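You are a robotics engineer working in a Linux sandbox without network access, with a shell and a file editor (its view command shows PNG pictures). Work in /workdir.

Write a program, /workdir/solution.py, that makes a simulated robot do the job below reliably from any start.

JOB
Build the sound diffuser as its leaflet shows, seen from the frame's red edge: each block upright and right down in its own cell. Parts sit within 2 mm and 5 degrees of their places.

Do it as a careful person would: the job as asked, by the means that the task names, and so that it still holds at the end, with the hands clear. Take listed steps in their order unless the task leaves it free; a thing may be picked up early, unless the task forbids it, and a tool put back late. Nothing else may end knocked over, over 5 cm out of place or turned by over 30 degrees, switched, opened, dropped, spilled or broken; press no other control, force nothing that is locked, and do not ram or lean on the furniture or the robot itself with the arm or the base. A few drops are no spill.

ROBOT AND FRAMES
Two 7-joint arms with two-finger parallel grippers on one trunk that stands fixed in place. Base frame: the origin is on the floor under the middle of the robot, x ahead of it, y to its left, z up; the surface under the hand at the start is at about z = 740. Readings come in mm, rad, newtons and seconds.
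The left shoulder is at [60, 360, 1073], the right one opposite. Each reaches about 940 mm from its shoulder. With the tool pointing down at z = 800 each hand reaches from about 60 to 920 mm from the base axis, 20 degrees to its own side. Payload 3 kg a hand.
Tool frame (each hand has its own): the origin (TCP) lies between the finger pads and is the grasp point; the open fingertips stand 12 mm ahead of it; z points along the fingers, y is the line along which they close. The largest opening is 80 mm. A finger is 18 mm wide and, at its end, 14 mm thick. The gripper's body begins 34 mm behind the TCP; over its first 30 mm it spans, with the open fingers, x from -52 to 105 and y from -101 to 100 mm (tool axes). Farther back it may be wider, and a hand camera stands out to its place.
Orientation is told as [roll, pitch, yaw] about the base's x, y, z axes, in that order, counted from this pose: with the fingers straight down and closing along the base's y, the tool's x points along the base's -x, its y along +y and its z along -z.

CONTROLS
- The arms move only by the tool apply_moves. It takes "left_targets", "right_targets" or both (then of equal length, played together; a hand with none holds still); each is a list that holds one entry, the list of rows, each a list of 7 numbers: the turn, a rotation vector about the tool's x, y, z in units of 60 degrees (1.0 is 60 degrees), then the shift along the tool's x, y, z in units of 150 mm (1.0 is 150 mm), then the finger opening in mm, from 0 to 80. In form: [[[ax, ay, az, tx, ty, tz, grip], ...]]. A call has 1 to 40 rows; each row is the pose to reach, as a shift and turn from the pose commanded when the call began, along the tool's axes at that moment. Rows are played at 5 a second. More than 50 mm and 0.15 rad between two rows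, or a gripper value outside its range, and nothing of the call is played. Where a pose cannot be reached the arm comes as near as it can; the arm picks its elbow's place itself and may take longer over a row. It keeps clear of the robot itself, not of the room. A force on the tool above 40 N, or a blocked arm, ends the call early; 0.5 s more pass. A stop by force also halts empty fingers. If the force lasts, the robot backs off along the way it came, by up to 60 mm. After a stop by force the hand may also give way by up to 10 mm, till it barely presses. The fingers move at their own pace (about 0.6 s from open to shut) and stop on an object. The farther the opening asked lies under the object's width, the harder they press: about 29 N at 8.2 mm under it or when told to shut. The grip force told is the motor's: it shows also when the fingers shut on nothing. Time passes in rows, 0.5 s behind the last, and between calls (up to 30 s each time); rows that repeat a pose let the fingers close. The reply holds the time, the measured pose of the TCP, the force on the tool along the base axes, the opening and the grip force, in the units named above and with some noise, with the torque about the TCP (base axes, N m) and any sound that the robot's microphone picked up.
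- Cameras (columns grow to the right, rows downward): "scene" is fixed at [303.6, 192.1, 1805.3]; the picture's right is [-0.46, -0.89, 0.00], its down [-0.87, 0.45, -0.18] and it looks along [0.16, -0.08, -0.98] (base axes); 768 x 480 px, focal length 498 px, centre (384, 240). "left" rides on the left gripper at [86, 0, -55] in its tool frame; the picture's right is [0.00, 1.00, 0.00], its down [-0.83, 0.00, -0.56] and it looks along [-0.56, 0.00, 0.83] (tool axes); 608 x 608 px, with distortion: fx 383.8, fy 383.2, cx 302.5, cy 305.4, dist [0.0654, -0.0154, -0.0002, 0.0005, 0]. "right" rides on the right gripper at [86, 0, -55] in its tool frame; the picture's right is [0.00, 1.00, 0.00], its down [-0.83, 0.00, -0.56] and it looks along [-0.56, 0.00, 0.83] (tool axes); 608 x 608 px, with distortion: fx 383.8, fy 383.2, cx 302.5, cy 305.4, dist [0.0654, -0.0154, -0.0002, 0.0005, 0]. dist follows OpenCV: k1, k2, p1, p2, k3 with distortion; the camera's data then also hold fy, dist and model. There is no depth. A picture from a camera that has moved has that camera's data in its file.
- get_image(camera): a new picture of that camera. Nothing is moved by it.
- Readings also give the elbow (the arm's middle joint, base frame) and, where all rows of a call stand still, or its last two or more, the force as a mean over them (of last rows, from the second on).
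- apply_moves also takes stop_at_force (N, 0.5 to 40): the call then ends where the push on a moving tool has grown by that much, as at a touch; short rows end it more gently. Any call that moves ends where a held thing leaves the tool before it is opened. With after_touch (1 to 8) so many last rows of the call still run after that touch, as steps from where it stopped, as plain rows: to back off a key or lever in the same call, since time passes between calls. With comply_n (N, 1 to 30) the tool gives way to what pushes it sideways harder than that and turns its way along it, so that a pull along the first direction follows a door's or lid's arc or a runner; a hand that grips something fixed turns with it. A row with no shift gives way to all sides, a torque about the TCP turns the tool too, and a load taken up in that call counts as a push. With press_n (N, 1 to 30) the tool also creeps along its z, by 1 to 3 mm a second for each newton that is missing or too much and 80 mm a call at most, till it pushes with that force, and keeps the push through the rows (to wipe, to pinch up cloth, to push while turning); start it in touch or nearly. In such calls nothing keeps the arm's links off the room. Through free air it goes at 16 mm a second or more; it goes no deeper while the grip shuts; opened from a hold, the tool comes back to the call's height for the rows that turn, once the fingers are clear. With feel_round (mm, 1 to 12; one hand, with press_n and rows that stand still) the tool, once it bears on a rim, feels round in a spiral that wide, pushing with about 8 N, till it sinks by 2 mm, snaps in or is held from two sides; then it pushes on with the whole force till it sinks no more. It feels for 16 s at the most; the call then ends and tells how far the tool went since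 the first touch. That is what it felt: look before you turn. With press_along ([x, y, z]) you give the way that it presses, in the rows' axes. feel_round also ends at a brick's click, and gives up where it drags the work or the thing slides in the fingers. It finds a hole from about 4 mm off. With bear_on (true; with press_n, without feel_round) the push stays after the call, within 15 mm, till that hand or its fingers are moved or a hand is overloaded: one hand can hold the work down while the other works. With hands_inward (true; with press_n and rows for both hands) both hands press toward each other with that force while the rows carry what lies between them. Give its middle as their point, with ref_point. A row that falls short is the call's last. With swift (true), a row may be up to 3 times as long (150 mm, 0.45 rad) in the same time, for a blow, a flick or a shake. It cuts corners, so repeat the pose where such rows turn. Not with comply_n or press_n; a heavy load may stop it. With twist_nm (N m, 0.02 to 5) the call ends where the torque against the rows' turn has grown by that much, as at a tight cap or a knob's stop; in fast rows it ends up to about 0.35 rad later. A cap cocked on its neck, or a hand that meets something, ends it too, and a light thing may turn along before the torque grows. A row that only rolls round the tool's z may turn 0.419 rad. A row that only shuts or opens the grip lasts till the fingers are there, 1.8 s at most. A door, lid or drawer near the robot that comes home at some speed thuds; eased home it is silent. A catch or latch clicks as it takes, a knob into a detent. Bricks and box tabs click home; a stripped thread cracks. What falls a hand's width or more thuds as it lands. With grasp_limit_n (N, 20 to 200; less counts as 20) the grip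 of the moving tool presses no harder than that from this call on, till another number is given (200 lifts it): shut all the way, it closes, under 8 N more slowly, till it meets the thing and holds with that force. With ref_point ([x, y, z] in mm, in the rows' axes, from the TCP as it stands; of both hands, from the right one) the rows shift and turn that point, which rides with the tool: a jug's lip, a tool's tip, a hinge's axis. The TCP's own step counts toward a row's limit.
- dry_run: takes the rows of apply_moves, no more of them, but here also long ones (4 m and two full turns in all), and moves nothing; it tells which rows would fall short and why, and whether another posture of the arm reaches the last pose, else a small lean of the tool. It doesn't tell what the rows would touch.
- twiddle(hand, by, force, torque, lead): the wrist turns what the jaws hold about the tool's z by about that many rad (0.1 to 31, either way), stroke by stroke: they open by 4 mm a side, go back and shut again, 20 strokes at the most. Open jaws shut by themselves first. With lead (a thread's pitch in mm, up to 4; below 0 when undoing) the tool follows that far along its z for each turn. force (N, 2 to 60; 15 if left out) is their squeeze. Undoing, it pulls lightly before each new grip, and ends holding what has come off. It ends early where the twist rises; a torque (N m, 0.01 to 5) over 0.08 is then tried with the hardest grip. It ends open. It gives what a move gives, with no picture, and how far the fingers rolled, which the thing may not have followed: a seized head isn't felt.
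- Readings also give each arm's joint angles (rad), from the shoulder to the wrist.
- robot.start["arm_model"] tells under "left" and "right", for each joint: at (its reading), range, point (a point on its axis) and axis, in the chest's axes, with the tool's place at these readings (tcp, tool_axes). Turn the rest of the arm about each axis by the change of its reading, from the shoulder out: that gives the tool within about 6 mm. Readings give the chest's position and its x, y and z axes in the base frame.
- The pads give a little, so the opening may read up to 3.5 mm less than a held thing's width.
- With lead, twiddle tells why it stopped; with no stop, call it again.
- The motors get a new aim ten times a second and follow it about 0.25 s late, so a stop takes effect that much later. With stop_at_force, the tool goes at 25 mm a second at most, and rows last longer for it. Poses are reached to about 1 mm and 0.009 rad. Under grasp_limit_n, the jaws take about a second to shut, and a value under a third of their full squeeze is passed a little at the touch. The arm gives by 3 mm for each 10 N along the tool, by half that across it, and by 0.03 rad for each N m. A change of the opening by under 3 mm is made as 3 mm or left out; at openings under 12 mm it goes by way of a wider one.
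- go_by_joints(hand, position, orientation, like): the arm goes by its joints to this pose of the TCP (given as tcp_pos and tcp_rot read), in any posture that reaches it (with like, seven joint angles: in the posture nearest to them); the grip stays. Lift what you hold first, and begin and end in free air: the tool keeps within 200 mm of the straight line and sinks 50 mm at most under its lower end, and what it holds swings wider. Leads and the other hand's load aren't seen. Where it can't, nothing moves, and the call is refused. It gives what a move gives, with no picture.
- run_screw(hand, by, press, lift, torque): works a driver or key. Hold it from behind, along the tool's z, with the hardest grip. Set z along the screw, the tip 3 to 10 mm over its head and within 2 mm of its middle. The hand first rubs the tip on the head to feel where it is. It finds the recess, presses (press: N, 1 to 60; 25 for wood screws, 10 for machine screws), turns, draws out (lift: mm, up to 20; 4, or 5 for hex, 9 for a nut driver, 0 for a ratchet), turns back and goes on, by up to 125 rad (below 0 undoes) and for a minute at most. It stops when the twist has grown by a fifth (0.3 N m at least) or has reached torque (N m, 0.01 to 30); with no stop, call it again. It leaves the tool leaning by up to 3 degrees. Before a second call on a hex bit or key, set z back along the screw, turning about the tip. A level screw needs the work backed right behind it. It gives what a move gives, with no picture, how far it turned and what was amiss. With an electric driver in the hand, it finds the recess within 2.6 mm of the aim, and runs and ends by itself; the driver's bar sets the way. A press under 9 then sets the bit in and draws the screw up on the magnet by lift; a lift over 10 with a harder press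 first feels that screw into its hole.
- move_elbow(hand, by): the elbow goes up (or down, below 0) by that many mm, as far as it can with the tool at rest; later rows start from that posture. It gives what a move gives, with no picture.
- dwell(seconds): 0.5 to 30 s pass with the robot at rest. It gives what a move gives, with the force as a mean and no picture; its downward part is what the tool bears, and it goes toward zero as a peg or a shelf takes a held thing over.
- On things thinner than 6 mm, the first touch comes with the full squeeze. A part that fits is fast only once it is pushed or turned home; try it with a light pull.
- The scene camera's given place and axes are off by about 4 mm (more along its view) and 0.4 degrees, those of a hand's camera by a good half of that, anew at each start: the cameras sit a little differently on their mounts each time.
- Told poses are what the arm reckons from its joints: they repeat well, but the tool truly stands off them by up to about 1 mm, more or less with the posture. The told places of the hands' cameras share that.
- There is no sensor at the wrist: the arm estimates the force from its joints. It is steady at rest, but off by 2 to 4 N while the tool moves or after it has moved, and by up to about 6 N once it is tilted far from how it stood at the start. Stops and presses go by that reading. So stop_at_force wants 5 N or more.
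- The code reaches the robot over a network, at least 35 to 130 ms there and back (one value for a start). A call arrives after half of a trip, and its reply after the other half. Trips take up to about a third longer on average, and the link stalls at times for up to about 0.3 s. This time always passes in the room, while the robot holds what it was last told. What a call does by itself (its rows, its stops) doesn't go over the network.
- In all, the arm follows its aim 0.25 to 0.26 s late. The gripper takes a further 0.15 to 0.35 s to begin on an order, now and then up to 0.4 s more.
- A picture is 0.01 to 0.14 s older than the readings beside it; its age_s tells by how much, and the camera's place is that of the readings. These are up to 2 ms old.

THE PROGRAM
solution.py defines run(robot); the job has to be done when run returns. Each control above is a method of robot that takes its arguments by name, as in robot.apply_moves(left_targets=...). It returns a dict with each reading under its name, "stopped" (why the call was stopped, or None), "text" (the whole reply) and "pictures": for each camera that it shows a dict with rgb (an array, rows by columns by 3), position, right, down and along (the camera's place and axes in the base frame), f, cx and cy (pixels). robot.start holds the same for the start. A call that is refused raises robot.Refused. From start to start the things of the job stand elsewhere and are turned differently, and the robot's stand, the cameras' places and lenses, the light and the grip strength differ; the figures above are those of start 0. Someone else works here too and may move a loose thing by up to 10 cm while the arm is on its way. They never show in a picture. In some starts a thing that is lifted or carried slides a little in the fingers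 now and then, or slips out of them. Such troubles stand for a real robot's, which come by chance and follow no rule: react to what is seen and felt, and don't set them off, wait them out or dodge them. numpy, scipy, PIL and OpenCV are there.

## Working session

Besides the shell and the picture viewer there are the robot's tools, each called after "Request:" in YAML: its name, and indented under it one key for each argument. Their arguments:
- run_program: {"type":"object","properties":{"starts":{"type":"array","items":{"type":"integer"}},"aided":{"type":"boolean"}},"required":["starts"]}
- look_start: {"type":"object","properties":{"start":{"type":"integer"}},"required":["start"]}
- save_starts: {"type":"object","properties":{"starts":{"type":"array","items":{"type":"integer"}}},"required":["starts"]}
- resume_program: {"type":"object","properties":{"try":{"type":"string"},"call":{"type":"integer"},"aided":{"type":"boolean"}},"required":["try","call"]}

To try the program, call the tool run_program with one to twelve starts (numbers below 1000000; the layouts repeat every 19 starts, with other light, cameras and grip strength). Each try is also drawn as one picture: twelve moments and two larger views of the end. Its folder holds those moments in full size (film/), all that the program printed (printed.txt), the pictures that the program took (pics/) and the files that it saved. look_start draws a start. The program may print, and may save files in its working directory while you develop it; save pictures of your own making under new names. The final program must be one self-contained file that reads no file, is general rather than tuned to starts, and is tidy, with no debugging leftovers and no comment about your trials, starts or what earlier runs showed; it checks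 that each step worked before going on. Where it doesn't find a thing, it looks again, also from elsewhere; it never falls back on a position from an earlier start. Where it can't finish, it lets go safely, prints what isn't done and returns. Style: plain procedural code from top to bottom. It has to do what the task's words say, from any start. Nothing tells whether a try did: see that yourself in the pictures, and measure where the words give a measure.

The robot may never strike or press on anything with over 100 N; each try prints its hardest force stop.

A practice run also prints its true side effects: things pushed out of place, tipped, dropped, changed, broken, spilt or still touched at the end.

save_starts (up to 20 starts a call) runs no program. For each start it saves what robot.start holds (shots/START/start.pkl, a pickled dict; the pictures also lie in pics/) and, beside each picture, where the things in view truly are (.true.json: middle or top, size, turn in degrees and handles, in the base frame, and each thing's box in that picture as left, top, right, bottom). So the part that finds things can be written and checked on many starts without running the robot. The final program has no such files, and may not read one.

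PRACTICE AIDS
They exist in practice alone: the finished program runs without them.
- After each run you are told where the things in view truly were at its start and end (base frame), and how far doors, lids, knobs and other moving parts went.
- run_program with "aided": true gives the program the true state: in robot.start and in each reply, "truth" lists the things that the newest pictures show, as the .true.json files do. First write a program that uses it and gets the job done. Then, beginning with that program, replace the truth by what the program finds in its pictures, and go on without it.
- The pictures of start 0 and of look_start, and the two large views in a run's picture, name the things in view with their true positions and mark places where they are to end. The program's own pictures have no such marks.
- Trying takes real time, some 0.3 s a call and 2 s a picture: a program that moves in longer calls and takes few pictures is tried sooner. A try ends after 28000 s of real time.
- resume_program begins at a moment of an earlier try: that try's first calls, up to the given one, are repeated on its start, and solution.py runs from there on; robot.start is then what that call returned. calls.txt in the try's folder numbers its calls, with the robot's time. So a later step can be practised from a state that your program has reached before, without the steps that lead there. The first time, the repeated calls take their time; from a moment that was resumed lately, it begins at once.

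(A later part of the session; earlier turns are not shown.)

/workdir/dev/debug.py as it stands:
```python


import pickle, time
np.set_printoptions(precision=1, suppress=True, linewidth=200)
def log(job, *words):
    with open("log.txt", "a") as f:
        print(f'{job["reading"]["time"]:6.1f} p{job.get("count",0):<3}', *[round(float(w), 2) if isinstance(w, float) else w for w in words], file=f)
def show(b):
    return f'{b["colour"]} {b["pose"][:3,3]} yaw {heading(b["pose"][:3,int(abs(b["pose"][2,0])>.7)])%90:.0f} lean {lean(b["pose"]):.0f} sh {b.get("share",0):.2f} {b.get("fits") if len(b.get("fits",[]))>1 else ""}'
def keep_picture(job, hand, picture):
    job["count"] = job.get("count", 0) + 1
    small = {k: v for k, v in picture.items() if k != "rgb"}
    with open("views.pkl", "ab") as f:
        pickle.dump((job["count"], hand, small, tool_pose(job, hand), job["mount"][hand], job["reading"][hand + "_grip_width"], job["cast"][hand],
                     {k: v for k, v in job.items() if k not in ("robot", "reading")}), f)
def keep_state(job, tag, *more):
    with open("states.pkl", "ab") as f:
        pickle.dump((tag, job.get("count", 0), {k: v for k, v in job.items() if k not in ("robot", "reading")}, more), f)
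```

```bash
cd /workdir && ls && wc -l src/*.py && cat dev/build.sh && cat dev/sum.py && cat dev/s.sh
```

```text
dev
pics
runs
shots
solution.py
src
start0
tmp
  417 src/a_base.py
   89 src/b_frame.py
  181 src/c_blocks.py
   55 src/d_leaflet.py
  311 src/e_scene.py
  208 src/f_plan.py
  177 src/g_act.py
   48 src/h_run.py
 1486 total
#!/bin/bash
cd /workdir
if [ "$1" = final ]; then cat src/*.py | grep -v '#DBG$' > solution.py; else cat src/*.py dev/debug.py $1 > solution.py; fi
python3 -c "import ast;ast.parse(open('/workdir/solution.py').read())" && wc -l solution.py
import sys,glob,re
for d in sorted(glob.glob('/workdir/runs/'+sys.argv[1]+'*'),key=lambda d:(d.split('_')[0],int(d.split('start')[1]))):
    L=open(d+'/log.txt').read().split('\n'); out=[]; nt=0; nd=0; miss=0; first=True
    for l in L:
        t=l.split()[0] if l else ''; s=re.sub(r'\s+',' ',l)
        if 'TRANSFER' in l:
            nt+=1; first=False; cur=s
            if 'to (array' in l or 'lean 0 ' not in l: out.append(re.sub(r' sh .*grasp',' g',s).replace('TRANSFER ','T ').replace('array','')[:150])
        elif ' down [' in l:
            z=float(re.findall(r'down \[(.*?)\]',l)[0].split()[2]); nd+=1; miss+=z>2
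        elif 'survey' in l:
            if not first or ' 6 ' not in l: out.append(s.replace("'",'')[:70])
        elif 'found' in l and (not first or l.endswith('True')): out.append(s[:100])
        elif 'UNWOUND' in l or 'FALLBACK' in l or 'gone' in l or 'DROP' in l or 'UNKNOWN' in l: out.append(s[:110])
        elif 'move ended' in l and 'force on the tool changed' not in l: out.append(s[:140])
        elif 'SLID' in l and float(l.split()[3])<.7: out.append(s[:90])
        elif ' look ' in l:
            sh=float(re.findall(r'sh ([-\d.]+)',l)[0])
            if sh<.6: out.append(s[:110])
        elif ' grip ' in l and abs(float(l.split()[3])-38)>2: out.append(s)
        elif ' frame ' in l and float(l.split()[3])<.4: out.append(s[:70])
    print('==',d.split('/')[-1],'transfers',nt,'downs',nd,'rim',miss)
    last=None
    for o in out:
        k=' '.join(o.split()[2:5]) if 'move ended' in o and 'stopped' not in o else None
        if 'move ended' in o and 'stopped' not in o and max(abs(float(x)) for x in re.findall(r'\[(.*?)\]',o)[0].split())<7: continue
        if 'found' in o and 'lean 0' in o and o.endswith('False') and float(o.split('sh ')[1].split()[0])>.75: continue
        if k and k==last: continue
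        last=k; print('   ',o)
#!/bin/bash
cd /workdir; date; python3 dev/sum.py $1 | grep -v "survey \(9\|6\) {white: 0, orange: 0, blue: 0, brown: 0}" | sed 's/stopped in row \([0-9]*\) ([a-z]* hand): the held thing left the tool; the commanded.\{0,2\}/SLIP row \1 /' | cut -c5-135
```

```bash
cd /workdir && cat src/a_base.py src/b_frame.py
```

```text
"""Builds the sound diffuser: reads the leaflet's plan and sets each block into its cell.

Lengths are in mm. A pose is a 4 x 4 matrix in the base frame. A block's own z is its long axis.
The frame's own x points away from its red edge, and its origin is the middle of its top.
"""
import itertools

import cv2
import numpy as np
from scipy.ndimage import uniform_filter
from scipy.spatial.transform import Rotation

# The parts. The colours stand in the order of the leaflet's steps.
HEIGHT = {"white": 36.0, "orange": 64.0, "blue": 92.0, "brown": 120.0}
SIDE, BEVEL = 38.0, 2.0
ROWS, COLUMNS = 3, 6
PITCH, DIVIDER, RIM, CELL_DEPTH = 42.25, 3.0, 10.0, 13.0
FRAME_HALF = np.array([ROWS, COLUMNS]) * PITCH / 2 - DIVIDER / 2 + RIM
CELLS = list(itertools.product(range(ROWS), range(COLUMNS)))
TABLE_Z, MAT_THICKNESS, FRAME_HEIGHT = 740.0, 10.0, 22.0

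# The robot.
HANDS = {"right": -1, "left": 1}
TOOL_DOWN = np.diag([-1.0, 1.0, -1.0])
WRIST_BACK, WRIST_OFFSET, FULL_STRETCH = 207.0, 88.0, 700.0
OPEN, AJAR, SHUT = 80.0, 48.0, 0.0
TOUCH, CARRY_GAP = 8.0, 22.0
PLUMB = 23.0
SURE = 0.7
UP = np.array([0.0, 0.0, 1.0])
SEARCH_OFFSETS = [(0, 0), (0, 0), (-1.1, 0), (1.1, 0), (0, 1.1), (0, -1.1), (-1.4, 1.4), (-1.4, -1.4), (1.4, 1.4), (1.4, -1.4),
                  (-2.3, 0), (2.3, 0)]


# ---------------------------------------------------------------- geometry

def pose(position=(0, 0, 0), rotation=np.eye(3)):
    matrix = np.eye(4)
    matrix[:3, :3], matrix[:3, 3] = rotation, position
    return matrix


def turn(axes, degrees):
    return Rotation.from_euler(axes, degrees, degrees=True).as_matrix()


def nudge(step):
    """The pose for a shift step[:3] and a rotation vector step[3:]."""
    return pose(step[:3], cv2.Rodrigues(np.array(step[3:], float))[0])


def shifted(matrix, offset):
    return pose(matrix[:3, 3] + offset, matrix[:3, :3])


def apply(matrix, points):
    return np.asarray(points) @ matrix[:3, :3].T + matrix[:3, 3]


def unit(vectors):
    return vectors / (np.linalg.norm(vectors, axis=-1, keepdims=True) + 1e-12)


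def angle_between(first, second):
    return np.degrees(Rotation.from_matrix(first[:3, :3].T @ second[:3, :3]).magnitude())


def heading(vectors):
    return np.degrees(np.arctan2(vectors[..., 1], vectors[..., 0]))


def distance(first, second):
    return np.linalg.norm(first[..., :3, 3] - second[..., :3, 3], axis=-1)


def lowest(box):
    return box[0][2, 3] - np.abs(box[0][2, :3]) @ box[1]


def highest(box):
    return box[0][2, 3] + np.abs(box[0][2, :3]) @ box[1]


def box_between(matrix, low, high):
    """A box, as its pose and half size, from two corners in the axes of matrix."""
    return matrix @ pose(np.add(low, high) / 2), np.abs(np.subtract(high, low)) / 2


def gaps_to(boxes, others):
    """For each of the others, its least gap to the boxes, taken along separating axes; below 0 they overlap."""
    if not others:
        return np.zeros(0)
    (poses, halves), (other_poses, other_halves) = (map(np.array, zip(*group)) for group in (boxes, others))
    relative = np.linalg.inv(poses)[:, None] @ other_poses
    theirs = relative[..., :3, :3].swapaxes(-1, -2)
    own = np.broadcast_to(np.eye(3), theirs.shape)
    crossed = np.cross(own[..., None, :], theirs[..., None, :, :]).reshape(len(boxes), -1, 9, 3)
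    axes = unit(np.concatenate([own, theirs, crossed + 1e-6], -2))
    gaps = (np.abs(axes @ relative[..., :3, 3:]) - np.abs(axes) @ halves[:, None, :, None]
            - np.abs(axes @ relative[..., :3, :3]) @ other_halves[:, :, None])
    return gaps.max(-2).min(0)[:, 0]


def clearance(boxes, others):
    return gaps_to(boxes, others).min(initial=np.inf)


def cell_middle(cell):
    return np.array([(cell[0] - (ROWS - 1) / 2) * PITCH, (cell[1] - (COLUMNS - 1) / 2) * PITCH, 0.0])


def solve(residuals, x, robust_count, scale):
    """One Gauss-Newton step from x; the first robust_count residuals count less where they lie far out."""
    error = residuals(x)
    jacobian = np.stack([(residuals(x + 1e-4 * e) - error) / 1e-4 for e in np.eye(len(x))], 1)
    weight, step = np.ones(len(error)), np.zeros(len(x))
    for widening in (4, 2, 1, 1, 1):
        left = (error + jacobian @ step)[:robust_count]
        weight[:robust_count] = 1 / (1 + (left / (widening * scale)) ** 2)
        step = -np.linalg.solve(jacobian.T @ (jacobian * weight[:, None]), jacobian.T @ (weight * error))
    return x + step


# ---------------------------------------------------------------- moving

def tool_pose(job, hand):
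    """The tool's pose as read, corrected so that both arms have the frame at the same place."""
    reading = job["reading"]
    rotation = Rotation.from_euler("xyz", reading[hand + "_tcp_rot"]).as_matrix() @ TOOL_DOWN
    return job["correction"][hand] @ pose(reading[hand + "_tcp_pos"], rotation)


def stretch(job, hand, tools):
    """How far the wrist has to be from the shoulder for these poses of the tool."""
    axis = tools[..., :3, 2]
    reach = tools[..., :3, 3] - WRIST_BACK * axis - job["shoulder"][hand]
    return np.hypot(np.linalg.norm(np.cross(reach, axis), axis=-1) - WRIST_OFFSET, (reach * axis).sum(-1))


def yaw_of(tools):
    return (heading(tools[..., :3, 1]) + 90) % 360 - 180


def finger_boxes(tool, opening):
    """Each finger as three boxes that grow thicker from its tip to its root."""
    return [box_between(tool, (-x, side * (opening / 2 + inner), back), (x, side * (opening / 2 + outer), front))
            for side in (-1, 1)
            for x, inner, outer, back, front in ((9, 0, 14, -8, 12), (10, 0, 19, -14, -8), (10.5, 3, 27, -46, -14))]


def body_boxes(tool):
    """The gripper's body, the camera and the wrist."""
    parts = (((-52, -101, -110), (52, 101, -34)), ((52, -30, -110), (110, 30, -34)), ((-60, -60, -260), (60, 60, -110)))
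    return [box_between(tool, low, high) for low, high in parts]


def way_up(tool):
    """The steepest direction in which the fingers slide along the faces of what is between them."""
    return unit(UP - tool[2, 1] * tool[:3, 1])


def hand_and_load(tool, opening, load):
    """All boxes that move with the tool; those of the load are given in the tool's axes."""
    return finger_boxes(tool, opening) + body_boxes(tool) + [(tool @ box, half) for box, half in load]


def raised(tool, load, level):
    """The tool's pose, lifted till nothing of the hand and its load is under the level."""
    bottom, direction = min(map(lowest, hand_and_load(tool, OPEN, load))), UP if load else way_up(tool)
    return shifted(tool, direction * max(level - bottom, 0) / max(direction[2], 0.5))


def free_level(job):
    """A level above all blocks, wherever they may stand."""
    return max([TABLE_Z + MAT_THICKNESS + max(HEIGHT.values())] + list(map(highest, other_boxes(job, job["held"])))) + CARRY_GAP


def route(job, start, goal, load):
    """Waypoints that rise from start and end above goal. The empty hand goes high, a load only as high as it must."""
    top = free_level(job)
    for level in [*np.arange(TABLE_Z + MAT_THICKNESS + CARRY_GAP + 5, top, 10.0), top] if load else [top]:
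        first, last = raised(start, load, level), raised(goal, load, level)
        middle = pose((first[:3, 3] + last[:3, 3]) / 2, turn("z", (yaw_of(last) - yaw_of(first)) / 2) @ first[:3, :3])
        way = [first, raised(middle, load, level), last]
        if level == top or all(clearance(hand_and_load(tool, AJAR, load), other_boxes(job, job["held"]) + job["ground"]) > CARRY_GAP
                               for tool in [first] + steps_through(first, way[1:], 25.0)):
            return way


def row_for(relative, grip):
    return [*map(float, Rotation.from_matrix(relative[:3, :3]).as_rotvec() / (np.pi / 3)),
            *map(float, relative[:3, 3] / 150), float(grip)]


def steps_through(start, goals, step):
    """Poses that lead from start through the goals along straight lines, in steps that a row can take."""
    steps = []
    for last, goal in zip([start] + goals, goals):
        shift = goal[:3, 3] - last[:3, 3]
        swing = Rotation.from_matrix(goal[:3, :3] @ last[:3, :3].T).as_rotvec()
        count = int(np.ceil(max(np.linalg.norm(shift) / step, np.linalg.norm(swing) / 0.13) - 1e-3))
        steps += [pose(last[:3, 3] + k / count * shift, Rotation.from_rotvec(k / count * swing).as_matrix() @ last[:3, :3])
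                  for k in range(1, count + 1)]
    return steps + goals[-1:]


def move(job, hand, goals, step=40.0, **options):
    """Moves the tool through the goals. Tells whether it arrived without a stop."""
    steps = steps_through(job["aim"][hand], goals, step)
    for first in range(0, len(steps), 40):
        part = steps[first:first + 40]
        rows = [row_for(np.linalg.inv(job["aim"][hand]) @ goal, job["grip"][hand]) for goal in part]
        job["reading"] = job["robot"].apply_moves(**{hand + "_targets": [rows]}, **options)
        stopped = job["reading"]["stopped"]
        if not stopped and distance(tool_pose(job, hand), part[-1]) > 3:
            log(job, "settling", hand, tool_pose(job, hand)[:3, 3] - part[-1][:3, 3])  #DBG
            job["reading"] = job["robot"].dwell(seconds=0.8)
        tool = tool_pose(job, hand)
        miss = max(distance(tool, part[-1]), 3 * angle_between(tool, part[-1]))
        job["aim"][hand] = tool if stopped or miss > 4 else part[-1]
        if stopped or miss > 4: log(job, "move ended", hand, (stopped or "")[:75], tool[:3, 3] - part[-1][:3, 3], angle_between(tool, part[-1]))  #DBG
        if stopped or miss > 8:
            return False
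    return True


def set_grip(job, hand, opening):
    job["grip"][hand] = opening
    job["reading"] = job["robot"].apply_moves(**{hand + "_targets": [[row_for(np.eye(4), opening)]]})


def lift_elbow(job, hand):
    """Brings the elbow back up if it has drifted to a side, where it might meet the room."""
    tool, shoulder = job["aim"][hand], job["shoulder"][hand]
    sideways = unit(np.cross(UP, apply(tool, [0, 0, -WRIST_BACK]) - shoulder))
    if abs((job["reading"][hand + "_elbow"] - shoulder) @ sideways) > 90:
        before = job["reading"][hand + "_elbow"]  #DBG
        job["reading"] = job["robot"].move_elbow(hand=hand, by=300)
        log(job, "  elbow", hand, before, job["reading"][hand + "_elbow"], job["reading"]["stopped"], tool_pose(job, hand)[:3, 3] - tool[:3, 3])  #DBG


def rest_pose(hand):
    return pose([330, HANDS[hand] * 580, 1090], TOOL_DOWN)


def unwind(job, hand):
    """Takes an empty hand whose arm is at the end of a joint to its resting place, in the posture that it began with."""
    robot = job["robot"]
    move(job, hand, [raised(job["aim"][hand], [], free_level(job) + 60)])
    try:
        job["reading"] = robot.go_by_joints(hand=hand, position=rest_pose(hand)[:3, 3].tolist(), orientation=[0, 0, 0],
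                                            like=robot.start[hand + "_joint angles"])
    except robot.Refused as refusal:
        print(f"The {hand} arm couldn't be unwound: {refusal}")
    job["aim"][hand] = tool_pose(job, hand)
    log(job, "  UNWOUND", hand, job["aim"][hand][:3, 3], job["reading"]["stopped"])  #DBG


def park(job, hand):
    if distance(job["aim"][hand], rest_pose(hand)) > 30:
        if not move(job, hand, route(job, job["aim"][hand], rest_pose(hand), [])):
            unwind(job, hand)
        lift_elbow(job, hand)


def make_room_for(job, hand):
    for other in HANDS:
        if other != hand:
            park(job, other)


def travel(job, hand, goal, load):
    """Takes the hand and its load over the blocks to above the goal. Tells whether it arrived."""
    make_room_for(job, hand)
    if move(job, hand, route(job, job["aim"][hand], goal, load), 20.0 if load else 40.0):
        return True
    if load:
        return False
    unwind(job, hand)
    return move(job, hand, route(job, job["aim"][hand], goal, load))


# ---------------------------------------------------------------- pictures

def camera_pose(picture):
    return pose(picture["position"], np.c_[picture["right"], picture["down"], picture["along"]])


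def make_view(picture, tool, mount, opening, cast):
    rgb = cv2.GaussianBlur(picture["rgb"].astype(np.float32), (0, 0), 0.7)
    return {"tool": tool, "camera": tool @ mount, "opening": opening,
            "rgb": rgb, "log": np.log(rgb + 12) - np.float32(cast), "level": cv2.GaussianBlur(rgb, (0, 0), 4) + 12,
            "focal": np.array([picture["f"], picture.get("fy", picture["f"])]), "centre": np.array([picture["cx"], picture["cy"]]),
            "distortion": np.array(picture.get("dist", np.zeros(5)), float)}


def take_view(job, hand):
    picture = job["robot"].get_image(camera=hand)["pictures"][hand]
    keep_picture(job, hand, picture)  #DBG
    return make_view(picture, tool_pose(job, hand), job["mount"][hand], job["reading"][hand + "_grip_width"], job["cast"][hand])


def outlook(job, hand, target, away, pitch, yaw):
    """The tool's pose for a view of the target from that far away. At the pitch PLUMB the view is from straight above."""
    rotation = turn("yz", [pitch, yaw]) @ TOOL_DOWN
    return pose(target - rotation @ (job["mount"][hand][:3, 3] + away * turn("y", -PLUMB) @ UP), rotation)


def look_at(job, hand, *aspect):
    """Takes a view from an outlook, with the hand drawn in to the arm's reach."""
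    tool = outlook(job, hand, *aspect)
    while stretch(job, hand, tool) > FULL_STRETCH - 20:
        tool = shifted(tool, 10 * unit(job["shoulder"][hand] - tool[:3, 3]))
    job["hand"], job["grip"][hand] = hand, OPEN
    travel(job, hand, tool, [])
    lift_elbow(job, hand)
    return take_view(job, hand)


def project(view, points, camera=None):
    camera = view["camera"] if camera is None else camera
    local = (points - camera[:3, 3]) @ camera[:3, :3]
    depth = np.maximum(local[..., 2], 1.0)
    x, y = np.clip(local[..., 0] / depth, -1.5, 1.5), np.clip(local[..., 1] / depth, -1.5, 1.5)
    k1, k2, p1, p2, k3 = view["distortion"]
    r2 = x * x + y * y
    gain = 1 + r2 * (k1 + r2 * (k2 + r2 * k3))
    return view["centre"] + view["focal"] * np.stack([x * gain + 2 * p1 * x * y + p2 * (r2 + 2 * x * x),
                                                      y * gain + 2 * p2 * x * y + p1 * (r2 + 2 * y * y)], -1)


def sample(image, pixels):
    """The image's values at an array of (column, row) places; zero outside."""
    flat = np.asarray(pixels, np.float32).reshape(-1, 2)
    padded = np.pad(flat, ((0, 1024 - len(flat) % 1024), (0, 0))).reshape(-1, 1024, 2)
    values = cv2.remap(image, padded, None, cv2.INTER_LINEAR)
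    return values.reshape(-1, *image.shape[2:])[:len(flat)].reshape(pixels.shape[:-1] + image.shape[2:])


def plane_grid(low, high, z, step):
    x, y = np.meshgrid(np.arange(low[0], high[0], step), np.arange(low[1], high[1], step), indexing="ij")
    return np.stack([x, y, np.full_like(x, z)], -1)


def rays_through(view, pixels):
    """The points at depth 1, in the camera's axes, that these pixels show."""
    flat = cv2.undistortPoints(((pixels - view["centre"]) / view["focal"]).reshape(-1, 1, 2), np.eye(3), view["distortion"])[:, 0]
    return np.c_[flat, np.ones(len(flat))].reshape(*pixels.shape[:-1], 3)


def entries(view, points, boxes, margin):
    """For the boxes and then the fingers, at what share of the way to each point the line of sight enters them."""
    shares = []
    for box, half in [*boxes, *((box, half + 2.5) for box, half in finger_boxes(view["tool"], view["opening"]))]:
        inverse = np.linalg.inv(box)
        eye = apply(inverse, view["camera"][:3, 3])
        ray = np.moveaxis(apply(inverse, points) - eye + 1e-9, -1, 0)
        ends = [((-size - start) / along, (size - start) / along) for size, start, along in zip(half + margin, eye, ray)]
        enter, leave = np.max([np.minimum(*pair) for pair in ends], 0), np.min([np.maximum(*pair) for pair in ends], 0)
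        shares.append(np.where((enter < leave) & (leave > 0), enter, 1e6))
    return np.array(shares)


def hidden(view, points, boxes):
    """Which points lie outside the picture, or behind the fingers or one of the boxes."""
    pixels = project(view, points)
    is_outside = ((pixels < 4) | (pixels > np.array(view["rgb"].shape[1::-1]) - 5)).any(-1)
    return is_outside | (entries(view, points, boxes, 1.5) < 1).any(0)


def find_edges(view, points, along, reach, outward=None):
    """Looks across each model edge for the picture's edge: its pixel, its normal and its strength.

    With outward given, only edges that grow darker that way count.
    """
    pixels = project(view, points)
    tangent = unit(project(view, points + along) - pixels)
    normal = tangent[:, ::-1] * [-1, 1]
    if outward is not None:
        normal *= np.sign(((project(view, points + outward) - pixels) * normal).sum(1))[:, None]
    offsets = np.arange(-reach - 1, reach + 1.1, 0.5)
    line = pixels[:, None] + offsets[None, :, None] * normal[:, None]
    profile = sum(sample(view["rgb"], line + k * tangent[:, None]) for k in (-3, -1.5, 0, 1.5, 3)) / 5
    slope = (profile[:, :-4] - profile[:, 4:]) / (sample(view["level"], line[:, 2:-2]) + 1)
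    contrast = np.sqrt((slope ** 2).mean(-1)) if outward is None else slope[..., 0]
    before, middle, after = contrast[:, :-2], contrast[:, 1:-1], contrast[:, 2:]
    peaks = np.where((middle >= before) & (middle > after), middle, 0)
    nearness = 1 / (1 + (offsets[3:-3] / reach) ** 2)
    best = np.arange(len(points)), (np.minimum(peaks, 0.1 + 0.3 * peaks) * nearness).argmax(1)
    vertex = 0.25 * (before[best] - after[best]) / np.minimum(before[best] - 2 * middle[best] + after[best], -1e-6)
    return pixels + (offsets[3:-3][best[1]] + np.clip(vertex, -0.5, 0.5))[:, None] * normal, normal, peaks[best]


def fit_edges(views, start, match, spread, reaches):
    """Fits a thing's pose to the edges that match(view, pose, reach) finds, looking less far each time.

    spread tells how far it may shift and turn along its own axes; several views may be a pixel or two off
    against each other. Gives the pose and the share of edges that fit.
    """
    spread = np.r_[spread, [0.5 if len(views) > 1 else 0.001] * (2 * len(views))]
    x = np.zeros(len(spread))

    def offset_views(x):
        return [{**view, "centre": view["centre"] + offset} for view, offset in zip(views, x[6:].reshape(-1, 2))]

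    def residuals(x):
        placed = start @ nudge(x[:6])
        return np.concatenate([((project(view, apply(placed, own)) - pixels) * normals).sum(1)
                               for view, (own, pixels, normals, _) in zip(offset_views(x), matches)] + [x / spread])

    for reach in reaches:
        matches = [match(view, start @ nudge(x[:6]), reach) for view in offset_views(x)]
        count = sum(len(found[0]) for found in matches)
        x = solve(residuals, x, count, max(0.4, reach / 5))
    tolerance = 0.45 + 110 / min([distance(view["camera"], start) for view in views] + [400])
    share = (np.abs(residuals(x)[:count]) < tolerance).sum() / max(sum(found[3] for found in matches), 20)
    return start @ nudge(x[:6]), share


# ---------------------------------------------------------------- the frame

def spot_frame(view):
    """The frame's rough pose from one picture, by matching its lattice seen from above; or None."""
    step = 1.5
    under = view["camera"][:2, 3]
    grid = plane_grid(under - [300, 480], under + [480, 480], TABLE_Z + MAT_THICKNESS + FRAME_HEIGHT, step)
    top = sample(view["log"][..., 0].copy(), project(view, grid))
    ridges = np.clip(top - cv2.GaussianBlur(top, (0, 0), 2.0), -0.15, 0.15)
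    patch = plane_grid((-165, -165), (165.1, 165.1), 0.0, step)
    best = (0, None, None)
    for yaw in range(-90, 90, 2):
        local = np.abs(patch @ turn("z", yaw))[..., :2]
        from_divider = np.abs((local - [0.5 * PITCH * (ROWS % 2), 0.5 * PITCH * (COLUMNS % 2)] + PITCH / 2) % PITCH - PITCH / 2)
        wood = ((from_divider < DIVIDER / 2 + 0.3) | (local > FRAME_HALF - RIM)).any(-1) & (local < FRAME_HALF).all(-1)
        wood = cv2.GaussianBlur(wood.astype(np.float32), (0, 0), 0.7)
        template = wood - cv2.GaussianBlur(wood, (0, 0), 2.0)
        match = cv2.filter2D(ridges, -1, template / np.abs(template).sum(), borderType=cv2.BORDER_CONSTANT)
        if match.max() > best[0]:
            best = (match.max(), grid[np.unravel_index(match.argmax(), match.shape)], yaw)
    strength, middle, yaw = best
    if strength < 0.03:
        return None
    frames = [pose(middle, turn("z", yaw + flip)) for flip in (0, 180)]
    strip = np.array([[RIM / 2 - FRAME_HALF[0], y, 0] for y in range(-40, 41, 4)])
    colours = [sample(view["log"], project(view, apply(frame, strip))) for frame in frames]
    redness = [np.median(colour[:, 0] - colour[:, 1]) for colour in colours]
    return frames[int(np.argmax(redness))] if max(redness) > 0.5 and max(redness) > min(redness) + 0.15 else None


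def frame_edges():
    """Points on the edges of the frame's top, with the edges' directions and their darker sides."""
    edges = []
    for outward in np.array([[1.0, 0, 0], [-1, 0, 0], [0, 1, 0], [0, -1, 0]]):
        along = np.cross(UP, outward)
        half = np.r_[FRAME_HALF, 0]
        edges += [(outward * half + share * along * half, along, outward) for share in np.linspace(-0.95, 0.95, 24)]
        edges += [(cell_middle(cell) + (outward + share * along) * (PITCH - DIVIDER) / 2, along, -outward)
                  for cell in CELLS for share in (-0.55, 0, 0.55)]
    return [np.array(column) for column in zip(*edges)]


def match_frame(view, frame, boxes, reach):
    """The frame's edges that the view shows: own points, pixels, normals; and how many were looked for."""
    own, along, outward = frame_edges()
    points, rotation = apply(frame, own), frame[:3, :3]
    pixels, normals, strength = find_edges(view, points, along @ rotation.T, reach, outward @ rotation.T)
    in_sight = ~hidden(view, points, boxes)
    keep = in_sight & (strength > 0.08)
    return own[keep], pixels[keep], normals[keep], in_sight.sum()


def fit_frame(view, frame, boxes):
    """The frame's pose as this view has it, and the share of edges that fit."""
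    return fit_edges([view], frame, lambda view, placed, reach: match_frame(view, placed, boxes, reach),
                     [1, 1, 0.3, 0.001, 0.001, 0.003], (5, 3, 2))


def calibrate(views, frame, mount):
    """Fits the frame's pose and the camera's mount to several views. Also gives the share of edges that fit."""
    spread = np.r_[[50, 50, 3, 0.002, 0.002, 1], [3] * 3, [0.007] * 3, ([0.3] * 3 + [0.001] * 3) * len(views)]
    x = np.zeros(len(spread))

    def camera(x, k):
        return views[k]["tool"] @ nudge(x[12 + 6 * k:18 + 6 * k]) @ mount @ nudge(x[6:12])

    def residuals(x):
        placed = frame @ nudge(x[:6])
        return np.concatenate([((project(views[k], apply(placed, own), camera(x, k)) - pixels) * normals).sum(1)
                               for k, (own, pixels, normals, _) in enumerate(matches)] + [x / spread])

    for reach in (10, 7, 4, 2.5, 2):
        matches = [match_frame({**view, "camera": camera(x, k)}, frame @ nudge(x[:6]), [], reach) for k, view in enumerate(views)]
        count = sum(len(match[0]) for match in matches)
        x = solve(residuals, x, count, max(0.4, reach / 5))
    share = (np.abs(residuals(x)[:count]) < 1).sum() / max(sum(match[3] for match in matches), 1)
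    return frame @ nudge(x[:6]), mount @ nudge(x[6:12]), share


def colour_cast(views, frame):
    """The camera's colour cast as log gains, taken from the bare wood of the frame's rim."""
    rim = np.array([[x, y * (FRAME_HALF[1] - RIM / 2), 0] for x in range(-60, 61, 4) for y in (-1, 1)]
                   + [[FRAME_HALF[0] - RIM / 2, y, 0] for y in range(-120, 121, 4)])
    points = apply(frame, rim)
    wood = np.concatenate([sample(view["log"], project(view, points))[~hidden(view, points, [])] for view in views])
    wood = wood[wood[:, 1] >= np.median(wood[:, 1])]
    return np.median(wood - wood[:, 1:2], 0) - [0.24, 0, -0.48]
```

```bash
cd /workdir && cat src/c_blocks.py src/d_leaflet.py
```

```text
# ---------------------------------------------------------------- finding blocks

def half_size(colour):
    return np.array([SIDE, SIDE, HEIGHT[colour]]) / 2


def box_of(block):
    return block["pose"], half_size(block["colour"])


def lean(matrix):
    """The angle between a block's long axis and the vertical."""
    return np.degrees(np.arccos(min(abs(matrix[2, 2]), 1.0)))


def colour_shares(log_rgb):
    """How much each pixel looks like each block colour, from 0 to 1, in the order of HEIGHT."""
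    def ramp(value, zero, one):
        return np.clip((value - zero) / (one - zero), 0, 1)

    red, blue = log_rgb[..., 0] - log_rgb[..., 1], log_rgb[..., 2] - log_rgb[..., 1]
    ruddy, warm, light = red + blue / 2, red - blue, log_rgb.max(-1)
    reddish = ramp(ruddy, 0.07, 0.14) * ramp(ruddy, 0.55, 0.42)
    return np.stack([ramp(ruddy, -0.18, -0.1) * ramp(ruddy, 0.16, 0.1) * ramp(warm, 0.75, 0.6) * ramp(blue, -0.03, -0.1) * ramp(light, 3.5, 3.9),
                     reddish * ramp(warm, 0.9, 1.1),
                     ramp(blue - red, -0.2, -0.07) * ramp(blue, -0.2, -0.1) * ramp(red, -0.55, -0.4),
                     reddish * ramp(warm, 1.25, 1.1) * ramp(warm, 0.4, 0.5) * ramp(light, 5.45, 5.25)], -1).astype(np.float32)


def colour_map(view):
    if "colours" not in view:
        view["colours"] = colour_shares(cv2.GaussianBlur(view["log"], (0, 0), 1.0))
    return view["colours"]


def box_edges(box, half, eye, spacing=5.0):
    """Points on those rounded edges of a box that face the eye, in the box's own frame.

    Gives the points, their directions, and which of them lie on the outline.
    """
    eye = apply(np.linalg.inv(box), eye)
    points, along, outline = [], [], []
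    for axis, first, second in itertools.product(range(3), (-1, 1), (-1, 1)):
        direction, normal_a, normal_b = np.roll(np.eye(3), -axis, 0) * [[1], [first], [second]]
        faces = int(eye @ normal_a > half @ abs(normal_a)) + int(eye @ normal_b > half @ abs(normal_b))
        if faces:
            core = (normal_a + normal_b) * (half - BEVEL)
            bulge = unit(normal_a + normal_b if faces == 2 else np.cross(direction, eye - core))
            steps = np.linspace(4 - half[axis], half[axis] - 4, int(2 * half[axis] / spacing))
            points += list(core + BEVEL * bulge * np.sign(bulge @ core) + steps[:, None] * direction)
            along += [direction] * len(steps)
            outline += [faces == 1] * len(steps)
    return np.array(points).reshape(-1, 3), np.array(along).reshape(-1, 3), np.array(outline, bool)


def match_box(view, box, half, others, reach):
    """The box's edges that the view shows: own points, pixels, weighted normals; and how many were looked for."""
    own, along, outline = box_edges(box, half, view["camera"][:3, 3])
    in_sight = ~hidden(view, apply(box, own), others)
    own, along, outline = own[in_sight], along[in_sight], outline[in_sight]
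    pixels, normals, strength = find_edges(view, apply(box, own), along @ box[:3, :3].T, reach)
    keep = strength > 0.05
    weights = np.where(outline, 1.0, 0.5) * np.minimum(strength / 0.15, 1)
    return own[keep], pixels[keep], (normals * weights[:, None])[keep], len(own)


def fit_box(views, box, half, others, spread, reaches=(6, 4, 2.5, 2)):
    """The box's pose as the views have it, and the share of edges that fit. The other boxes may hide it in part."""
    views = [view for view in views if not hidden(view, apply(box, body_points(half, 0)), others).all()]
    return fit_edges(views, box, lambda view, placed, reach: match_box(view, placed, half, others, reach), spread, reaches)


def short_axis(view, box, half, others):
    """Which axis of a near cube is its short one, from the sides of its top face in a view from straight above."""
    own, pixels, normals, _ = match_box(view, box, half, others, 7)
    vertical = np.abs(box[2, :3]).argmax()
    on_top = own[:, vertical] * np.sign(box[2, vertical]) > half[vertical] - 3
    sides = 2 * half
    for axis, sign in itertools.product(set(range(3)) - {vertical}, (-1, 1)):
        edge = on_top & (sign * own[:, axis] > half[axis] - 3)
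        if edge.any():
            model, wider = (project(view, apply(box, own[edge] + step * sign * np.eye(3)[axis])) for step in (0, 1))
            sides[axis] += np.median(((pixels[edge] - model) * normals[edge]).sum(1) / ((wider - model) * normals[edge]).sum(1))
    sides[vertical] = np.delete(sides, vertical).max() - 1
    return sides.argmin()


def edge_maps(view, colour):
    """How strong the edges at this colour are, for six directions in the picture."""
    across, down = (cv2.Sobel(view["rgb"], -1, *order) / view["level"] for order in ((1, 0), (0, 1)))
    at_colour = cv2.dilate(colour_map(view)[..., list(HEIGHT).index(colour)], np.ones((5, 5), np.uint8))
    maps = []
    for angle in np.radians(np.arange(0, 180, 30), dtype=np.float32):
        strength = (np.linalg.norm(down * np.cos(angle) - across * np.sin(angle), axis=-1)
                    - np.linalg.norm(across * np.cos(angle) + down * np.sin(angle), axis=-1))
        maps.append(cv2.GaussianBlur(np.clip(strength, 0, 0.5) * at_colour, (0, 0), 2.0) - 0.08)
    return np.array(maps)


def snap_to_edges(views, block, others):
    """A few poses near the block's, shifted and turned to where the nearest views show most edges of its colour."""
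    box, half = box_of(block)
    angles = np.linspace(-0.7, 0.7, 9)
    tilts = angles if is_near_cube(block) else angles / 2
    turns = box[:3, :3] @ Rotation.from_rotvec(list(itertools.product(tilts, tilts, angles))).as_matrix()
    shifts = np.array(list(itertools.product(range(-12, 13, 3), repeat=3)))
    edges = [np.roll(np.eye(3), -axis, 0) * [[1], [first], [second]] for axis in range(3) for first in (-1, 1) for second in (-1, 1)]
    own = np.array([[(share * along + a + b) * (half - 0.5), along, a, b] for along, a, b in edges for share in (-0.7, -0.25, 0.25, 0.7)])
    offsets, along, *normals = np.einsum("rij,pkj->kpri", turns, own)
    points, scores = box[:3, 3] + offsets, np.zeros((len(turns), len(shifts)), np.float32)
    views = [view for view in views if not hidden(view, box[None, :3, 3], [])[0]]
    for view in sorted(views, key=lambda view: distance(view["camera"], box))[:6]:
        maps, pixels = edge_maps(view, block["colour"]), project(view, points)
        is_seen = (((view["camera"][:3, 3] - points) * normals).sum(-1) > 0).any(0) & ~hidden(view, points, others)
        directions = np.round(heading(project(view, points + along) - pixels) / 30) % 6
        places = (directions * maps[0].size + np.round(pixels) @ [1, maps.shape[2]]).astype(int)
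        steps = (np.round(project(view, box[:3, 3] + shifts) - project(view, box[:3, 3])) @ [1, maps.shape[2]]).astype(int)
        for place, seen in zip(places, is_seen):
            scores[seen] += maps.take(place[seen, None] + steps, mode="clip")
    poses = []
    for _ in range(3):
        k, n = np.unravel_index(scores.argmax(), scores.shape)
        poses.append(pose(box[:3, 3] + shifts[n], turns[k]))
        scores[np.ix_(np.abs(turns - turns[k]).max((1, 2)) < 0.25, np.abs(shifts - shifts[n]).max(1) < 7)] = -np.inf
    return poses


def body_points(half, inset):
    """Points along a box's edges and on its faces, drawn in by inset."""
    steps = [np.linspace(-1, 1, count) for count in (3, 3, max(3, int(half[2] / 9)))]
    grid = np.array(list(itertools.product(*steps)))
    return grid[np.abs(grid).max(1) > 0.99] * (half - inset)


def colour_share(views, block, others):
    """The share of the block's visible body that shows its colour, or None if too little of it is in sight."""
    points = apply(block["pose"], body_points(half_size(block["colour"]), 4))
    channel = list(HEIGHT).index(block["colour"])
    seen = np.concatenate([sample(colour_map(view), project(view, points))[~hidden(view, points, others), channel] for view in views])
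    return seen.mean() if len(seen) >= 10 else None


def colour_hull(views, corner, size, known):
    """For each colour and each 4 mm cube of a space, how well the views agree that a block other than the known fills it."""
    grid = np.float32(apply(corner, 4.0 * np.moveaxis(np.indices(np.int32(size) // 4), 0, -1)))
    total, count = np.zeros(grid.shape[:3] + (4,), np.float32), np.zeros(grid.shape[:3] + (4,), np.float32)
    own_colours = np.float32([[block["colour"] == colour for colour in HEIGHT] for block in known] + [[0] * 4] * 6)
    for view in views:
        camera, shares = view["camera"].astype(np.float32), colour_map(view)[::2, ::2]
        rays = rays_through(view, 2.0 * np.indices(shares.shape[:2])[::-1].transpose(1, 2, 0))
        depths = entries(view, apply(camera, rays), list(map(box_of, known)), 3.0)
        explained = shares * own_colours[depths.argmin(0)] * (depths.min(0) < 1e6)[..., None]
        against = 1 - np.minimum((shares - explained).sum(-1, keepdims=True), 1) - explained
        pixels = project(view, grid, camera) / 2
        in_front = (grid - camera[:3, 3]) @ camera[:3, 2] < sample(cv2.erode(np.float32(depths.min(0)), None), pixels)
        total += sample(shares - explained - 1.5 * against, pixels) * in_front[..., None]
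        count += sample((0.3 + 0.7 * np.maximum(shares, against)) * (1 - explained), pixels) * in_front[..., None]
    return total / np.maximum(count, 2.0)


def hull_guesses(hull, colour, rotations, height):
    """The poses, counted from the hull's corner, in which a block of this colour fills it best; best first."""
    field = np.pad(hull[..., list(HEIGHT).index(colour)], 20, constant_values=-0.3)
    cubes = np.argwhere(field > 0.3)
    if height is None:
        lump = uniform_filter(field, 7) - 0.7 * uniform_filter(np.maximum(field, 0), 17)
        cubes = cubes[np.argsort(-lump[tuple(cubes.T)])[:4000]]
    else:
        cubes = cubes[cubes[:, 2] == round(height / 4) + 20]
    strides = np.array(field.strides) // field.itemsize
    inner, outer = body_points(half_size(colour), 3), body_points(half_size(colour), -7)
    starts, flat, filled = cubes @ strides, field.ravel(), np.maximum(field, 0).ravel()
    scores = np.array([flat[starts[:, None] + np.round(inner @ rotation.T / 4).astype(int) @ strides].mean(1)
                       - 0.5 * filled[starts[:, None] + np.round(outer @ rotation.T / 4).astype(int) @ strides].mean(1)
                       for rotation in rotations])
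    while scores.max(initial=0) > 0.1:
        k, n = np.unravel_index(scores.argmax(), scores.shape)
        yield pose((cubes[n] - 20) * 4.0, rotations[k])
        scores[:, np.linalg.norm(cubes - cubes[n], axis=1) < 5] = 0


# ---------------------------------------------------------------- the leaflet

def plan_in_outline(view, corners):
    """Reads the plan inside four corners, the first two at the ends of the red edge. Gives it, or None."""
    own = FRAME_HALF * [[-1, 1], [-1, -1], [1, -1], [1, 1]]
    corner_rays = rays_through(view, corners)
    homography = cv2.getPerspectiveTransform(np.float32(own), np.float32(corner_rays[:, :2]))

    def colours(points):
        rays = np.c_[points[:, :2], np.ones(len(points))] @ homography.T
        return sample(view["log"], project(view, 100 * rays / rays[:, 2:], np.eye(4)))

    strip = colours(np.array([[RIM / 2 - FRAME_HALF[0], y] for y in range(-35, 36, 5)]))
    patch = plane_grid((-11, -11), (12, 12), 0.0, 5.5).reshape(-1, 3)
    shares = np.array([colour_shares(colours(cell_middle(cell) + patch)).mean(0) for cell in CELLS])
    ranked = np.sort(shares, 1)
    if np.median(strip[:, 0] - strip[:, 1]) < 0.45 or (ranked[:, -1] - ranked[:, -2]).min() < 0.3:
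        return None
    plan = {cell: list(HEIGHT)[k] for cell, k in zip(CELLS, shares.argmax(1))}
    rays = unit(corner_rays @ view["camera"][:3, :3].T)
    return (plan, view["camera"][:3, 3], rays) if set(plan.values()) == set(HEIGHT) else None


def plan_in_view(view):
    """Finds the leaflet's plan as a coloured or dark quadrangle on paper. Gives its colours, the eye and the corners' rays."""
    smooth = cv2.GaussianBlur(view["log"], (0, 0), 0.7)
    warm = smooth[..., 0] - smooth[..., 2]
    dark = cv2.morphologyEx(smooth[..., 2], cv2.MORPH_BLACKHAT, np.ones((121, 121), np.uint8))
    for ink, opening in itertools.product((warm > 0.55, warm > 0.45, warm > 0.65, dark > 0.35, dark > 0.5, dark > 0.7), (1, 3)):
        ink = cv2.morphologyEx(np.uint8(ink), cv2.MORPH_OPEN, np.ones((opening, opening), np.uint8))
        for contour in cv2.findContours(ink, cv2.RETR_LIST, cv2.CHAIN_APPROX_SIMPLE)[0]:
            if cv2.contourArea(contour) < 2500:
                continue
            hull = cv2.convexHull(contour, clockwise=True)
            corners = cv2.approxPolyDP(hull, 0.02 * cv2.arcLength(hull, True), True).reshape(-1, 2).astype(np.float32)
            if len(corners) == 4 and cv2.contourArea(contour) > 0.9 * cv2.contourArea(hull):
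                for first in range(4):
                    reading = plan_in_outline(view, np.roll(corners, first, 0))
                    if reading:
                        return reading
    return None


def leaflet_box(first, second):
    """A wide slab behind the leaflet's face, from the plan's corners in two views."""
    corners = []
    for ray_a, ray_b in zip(first[2], second[2]):
        lengths = np.linalg.lstsq(np.c_[ray_a, -ray_b], second[1] - first[1], rcond=None)[0]
        corners.append(first[1] + lengths[0] * ray_a)
    across = unit((corners[0] + corners[3] - corners[1] - corners[2]) * [1, 1, 0])
    normal = unit(np.cross(corners[2] + corners[3] - corners[0] - corners[1], across))
    face = pose(np.mean(corners, 0), np.c_[np.cross(across, normal), across, normal])
    return face @ pose([100, 0, -40]), np.array([180.0, 450.0, 46.0])
```

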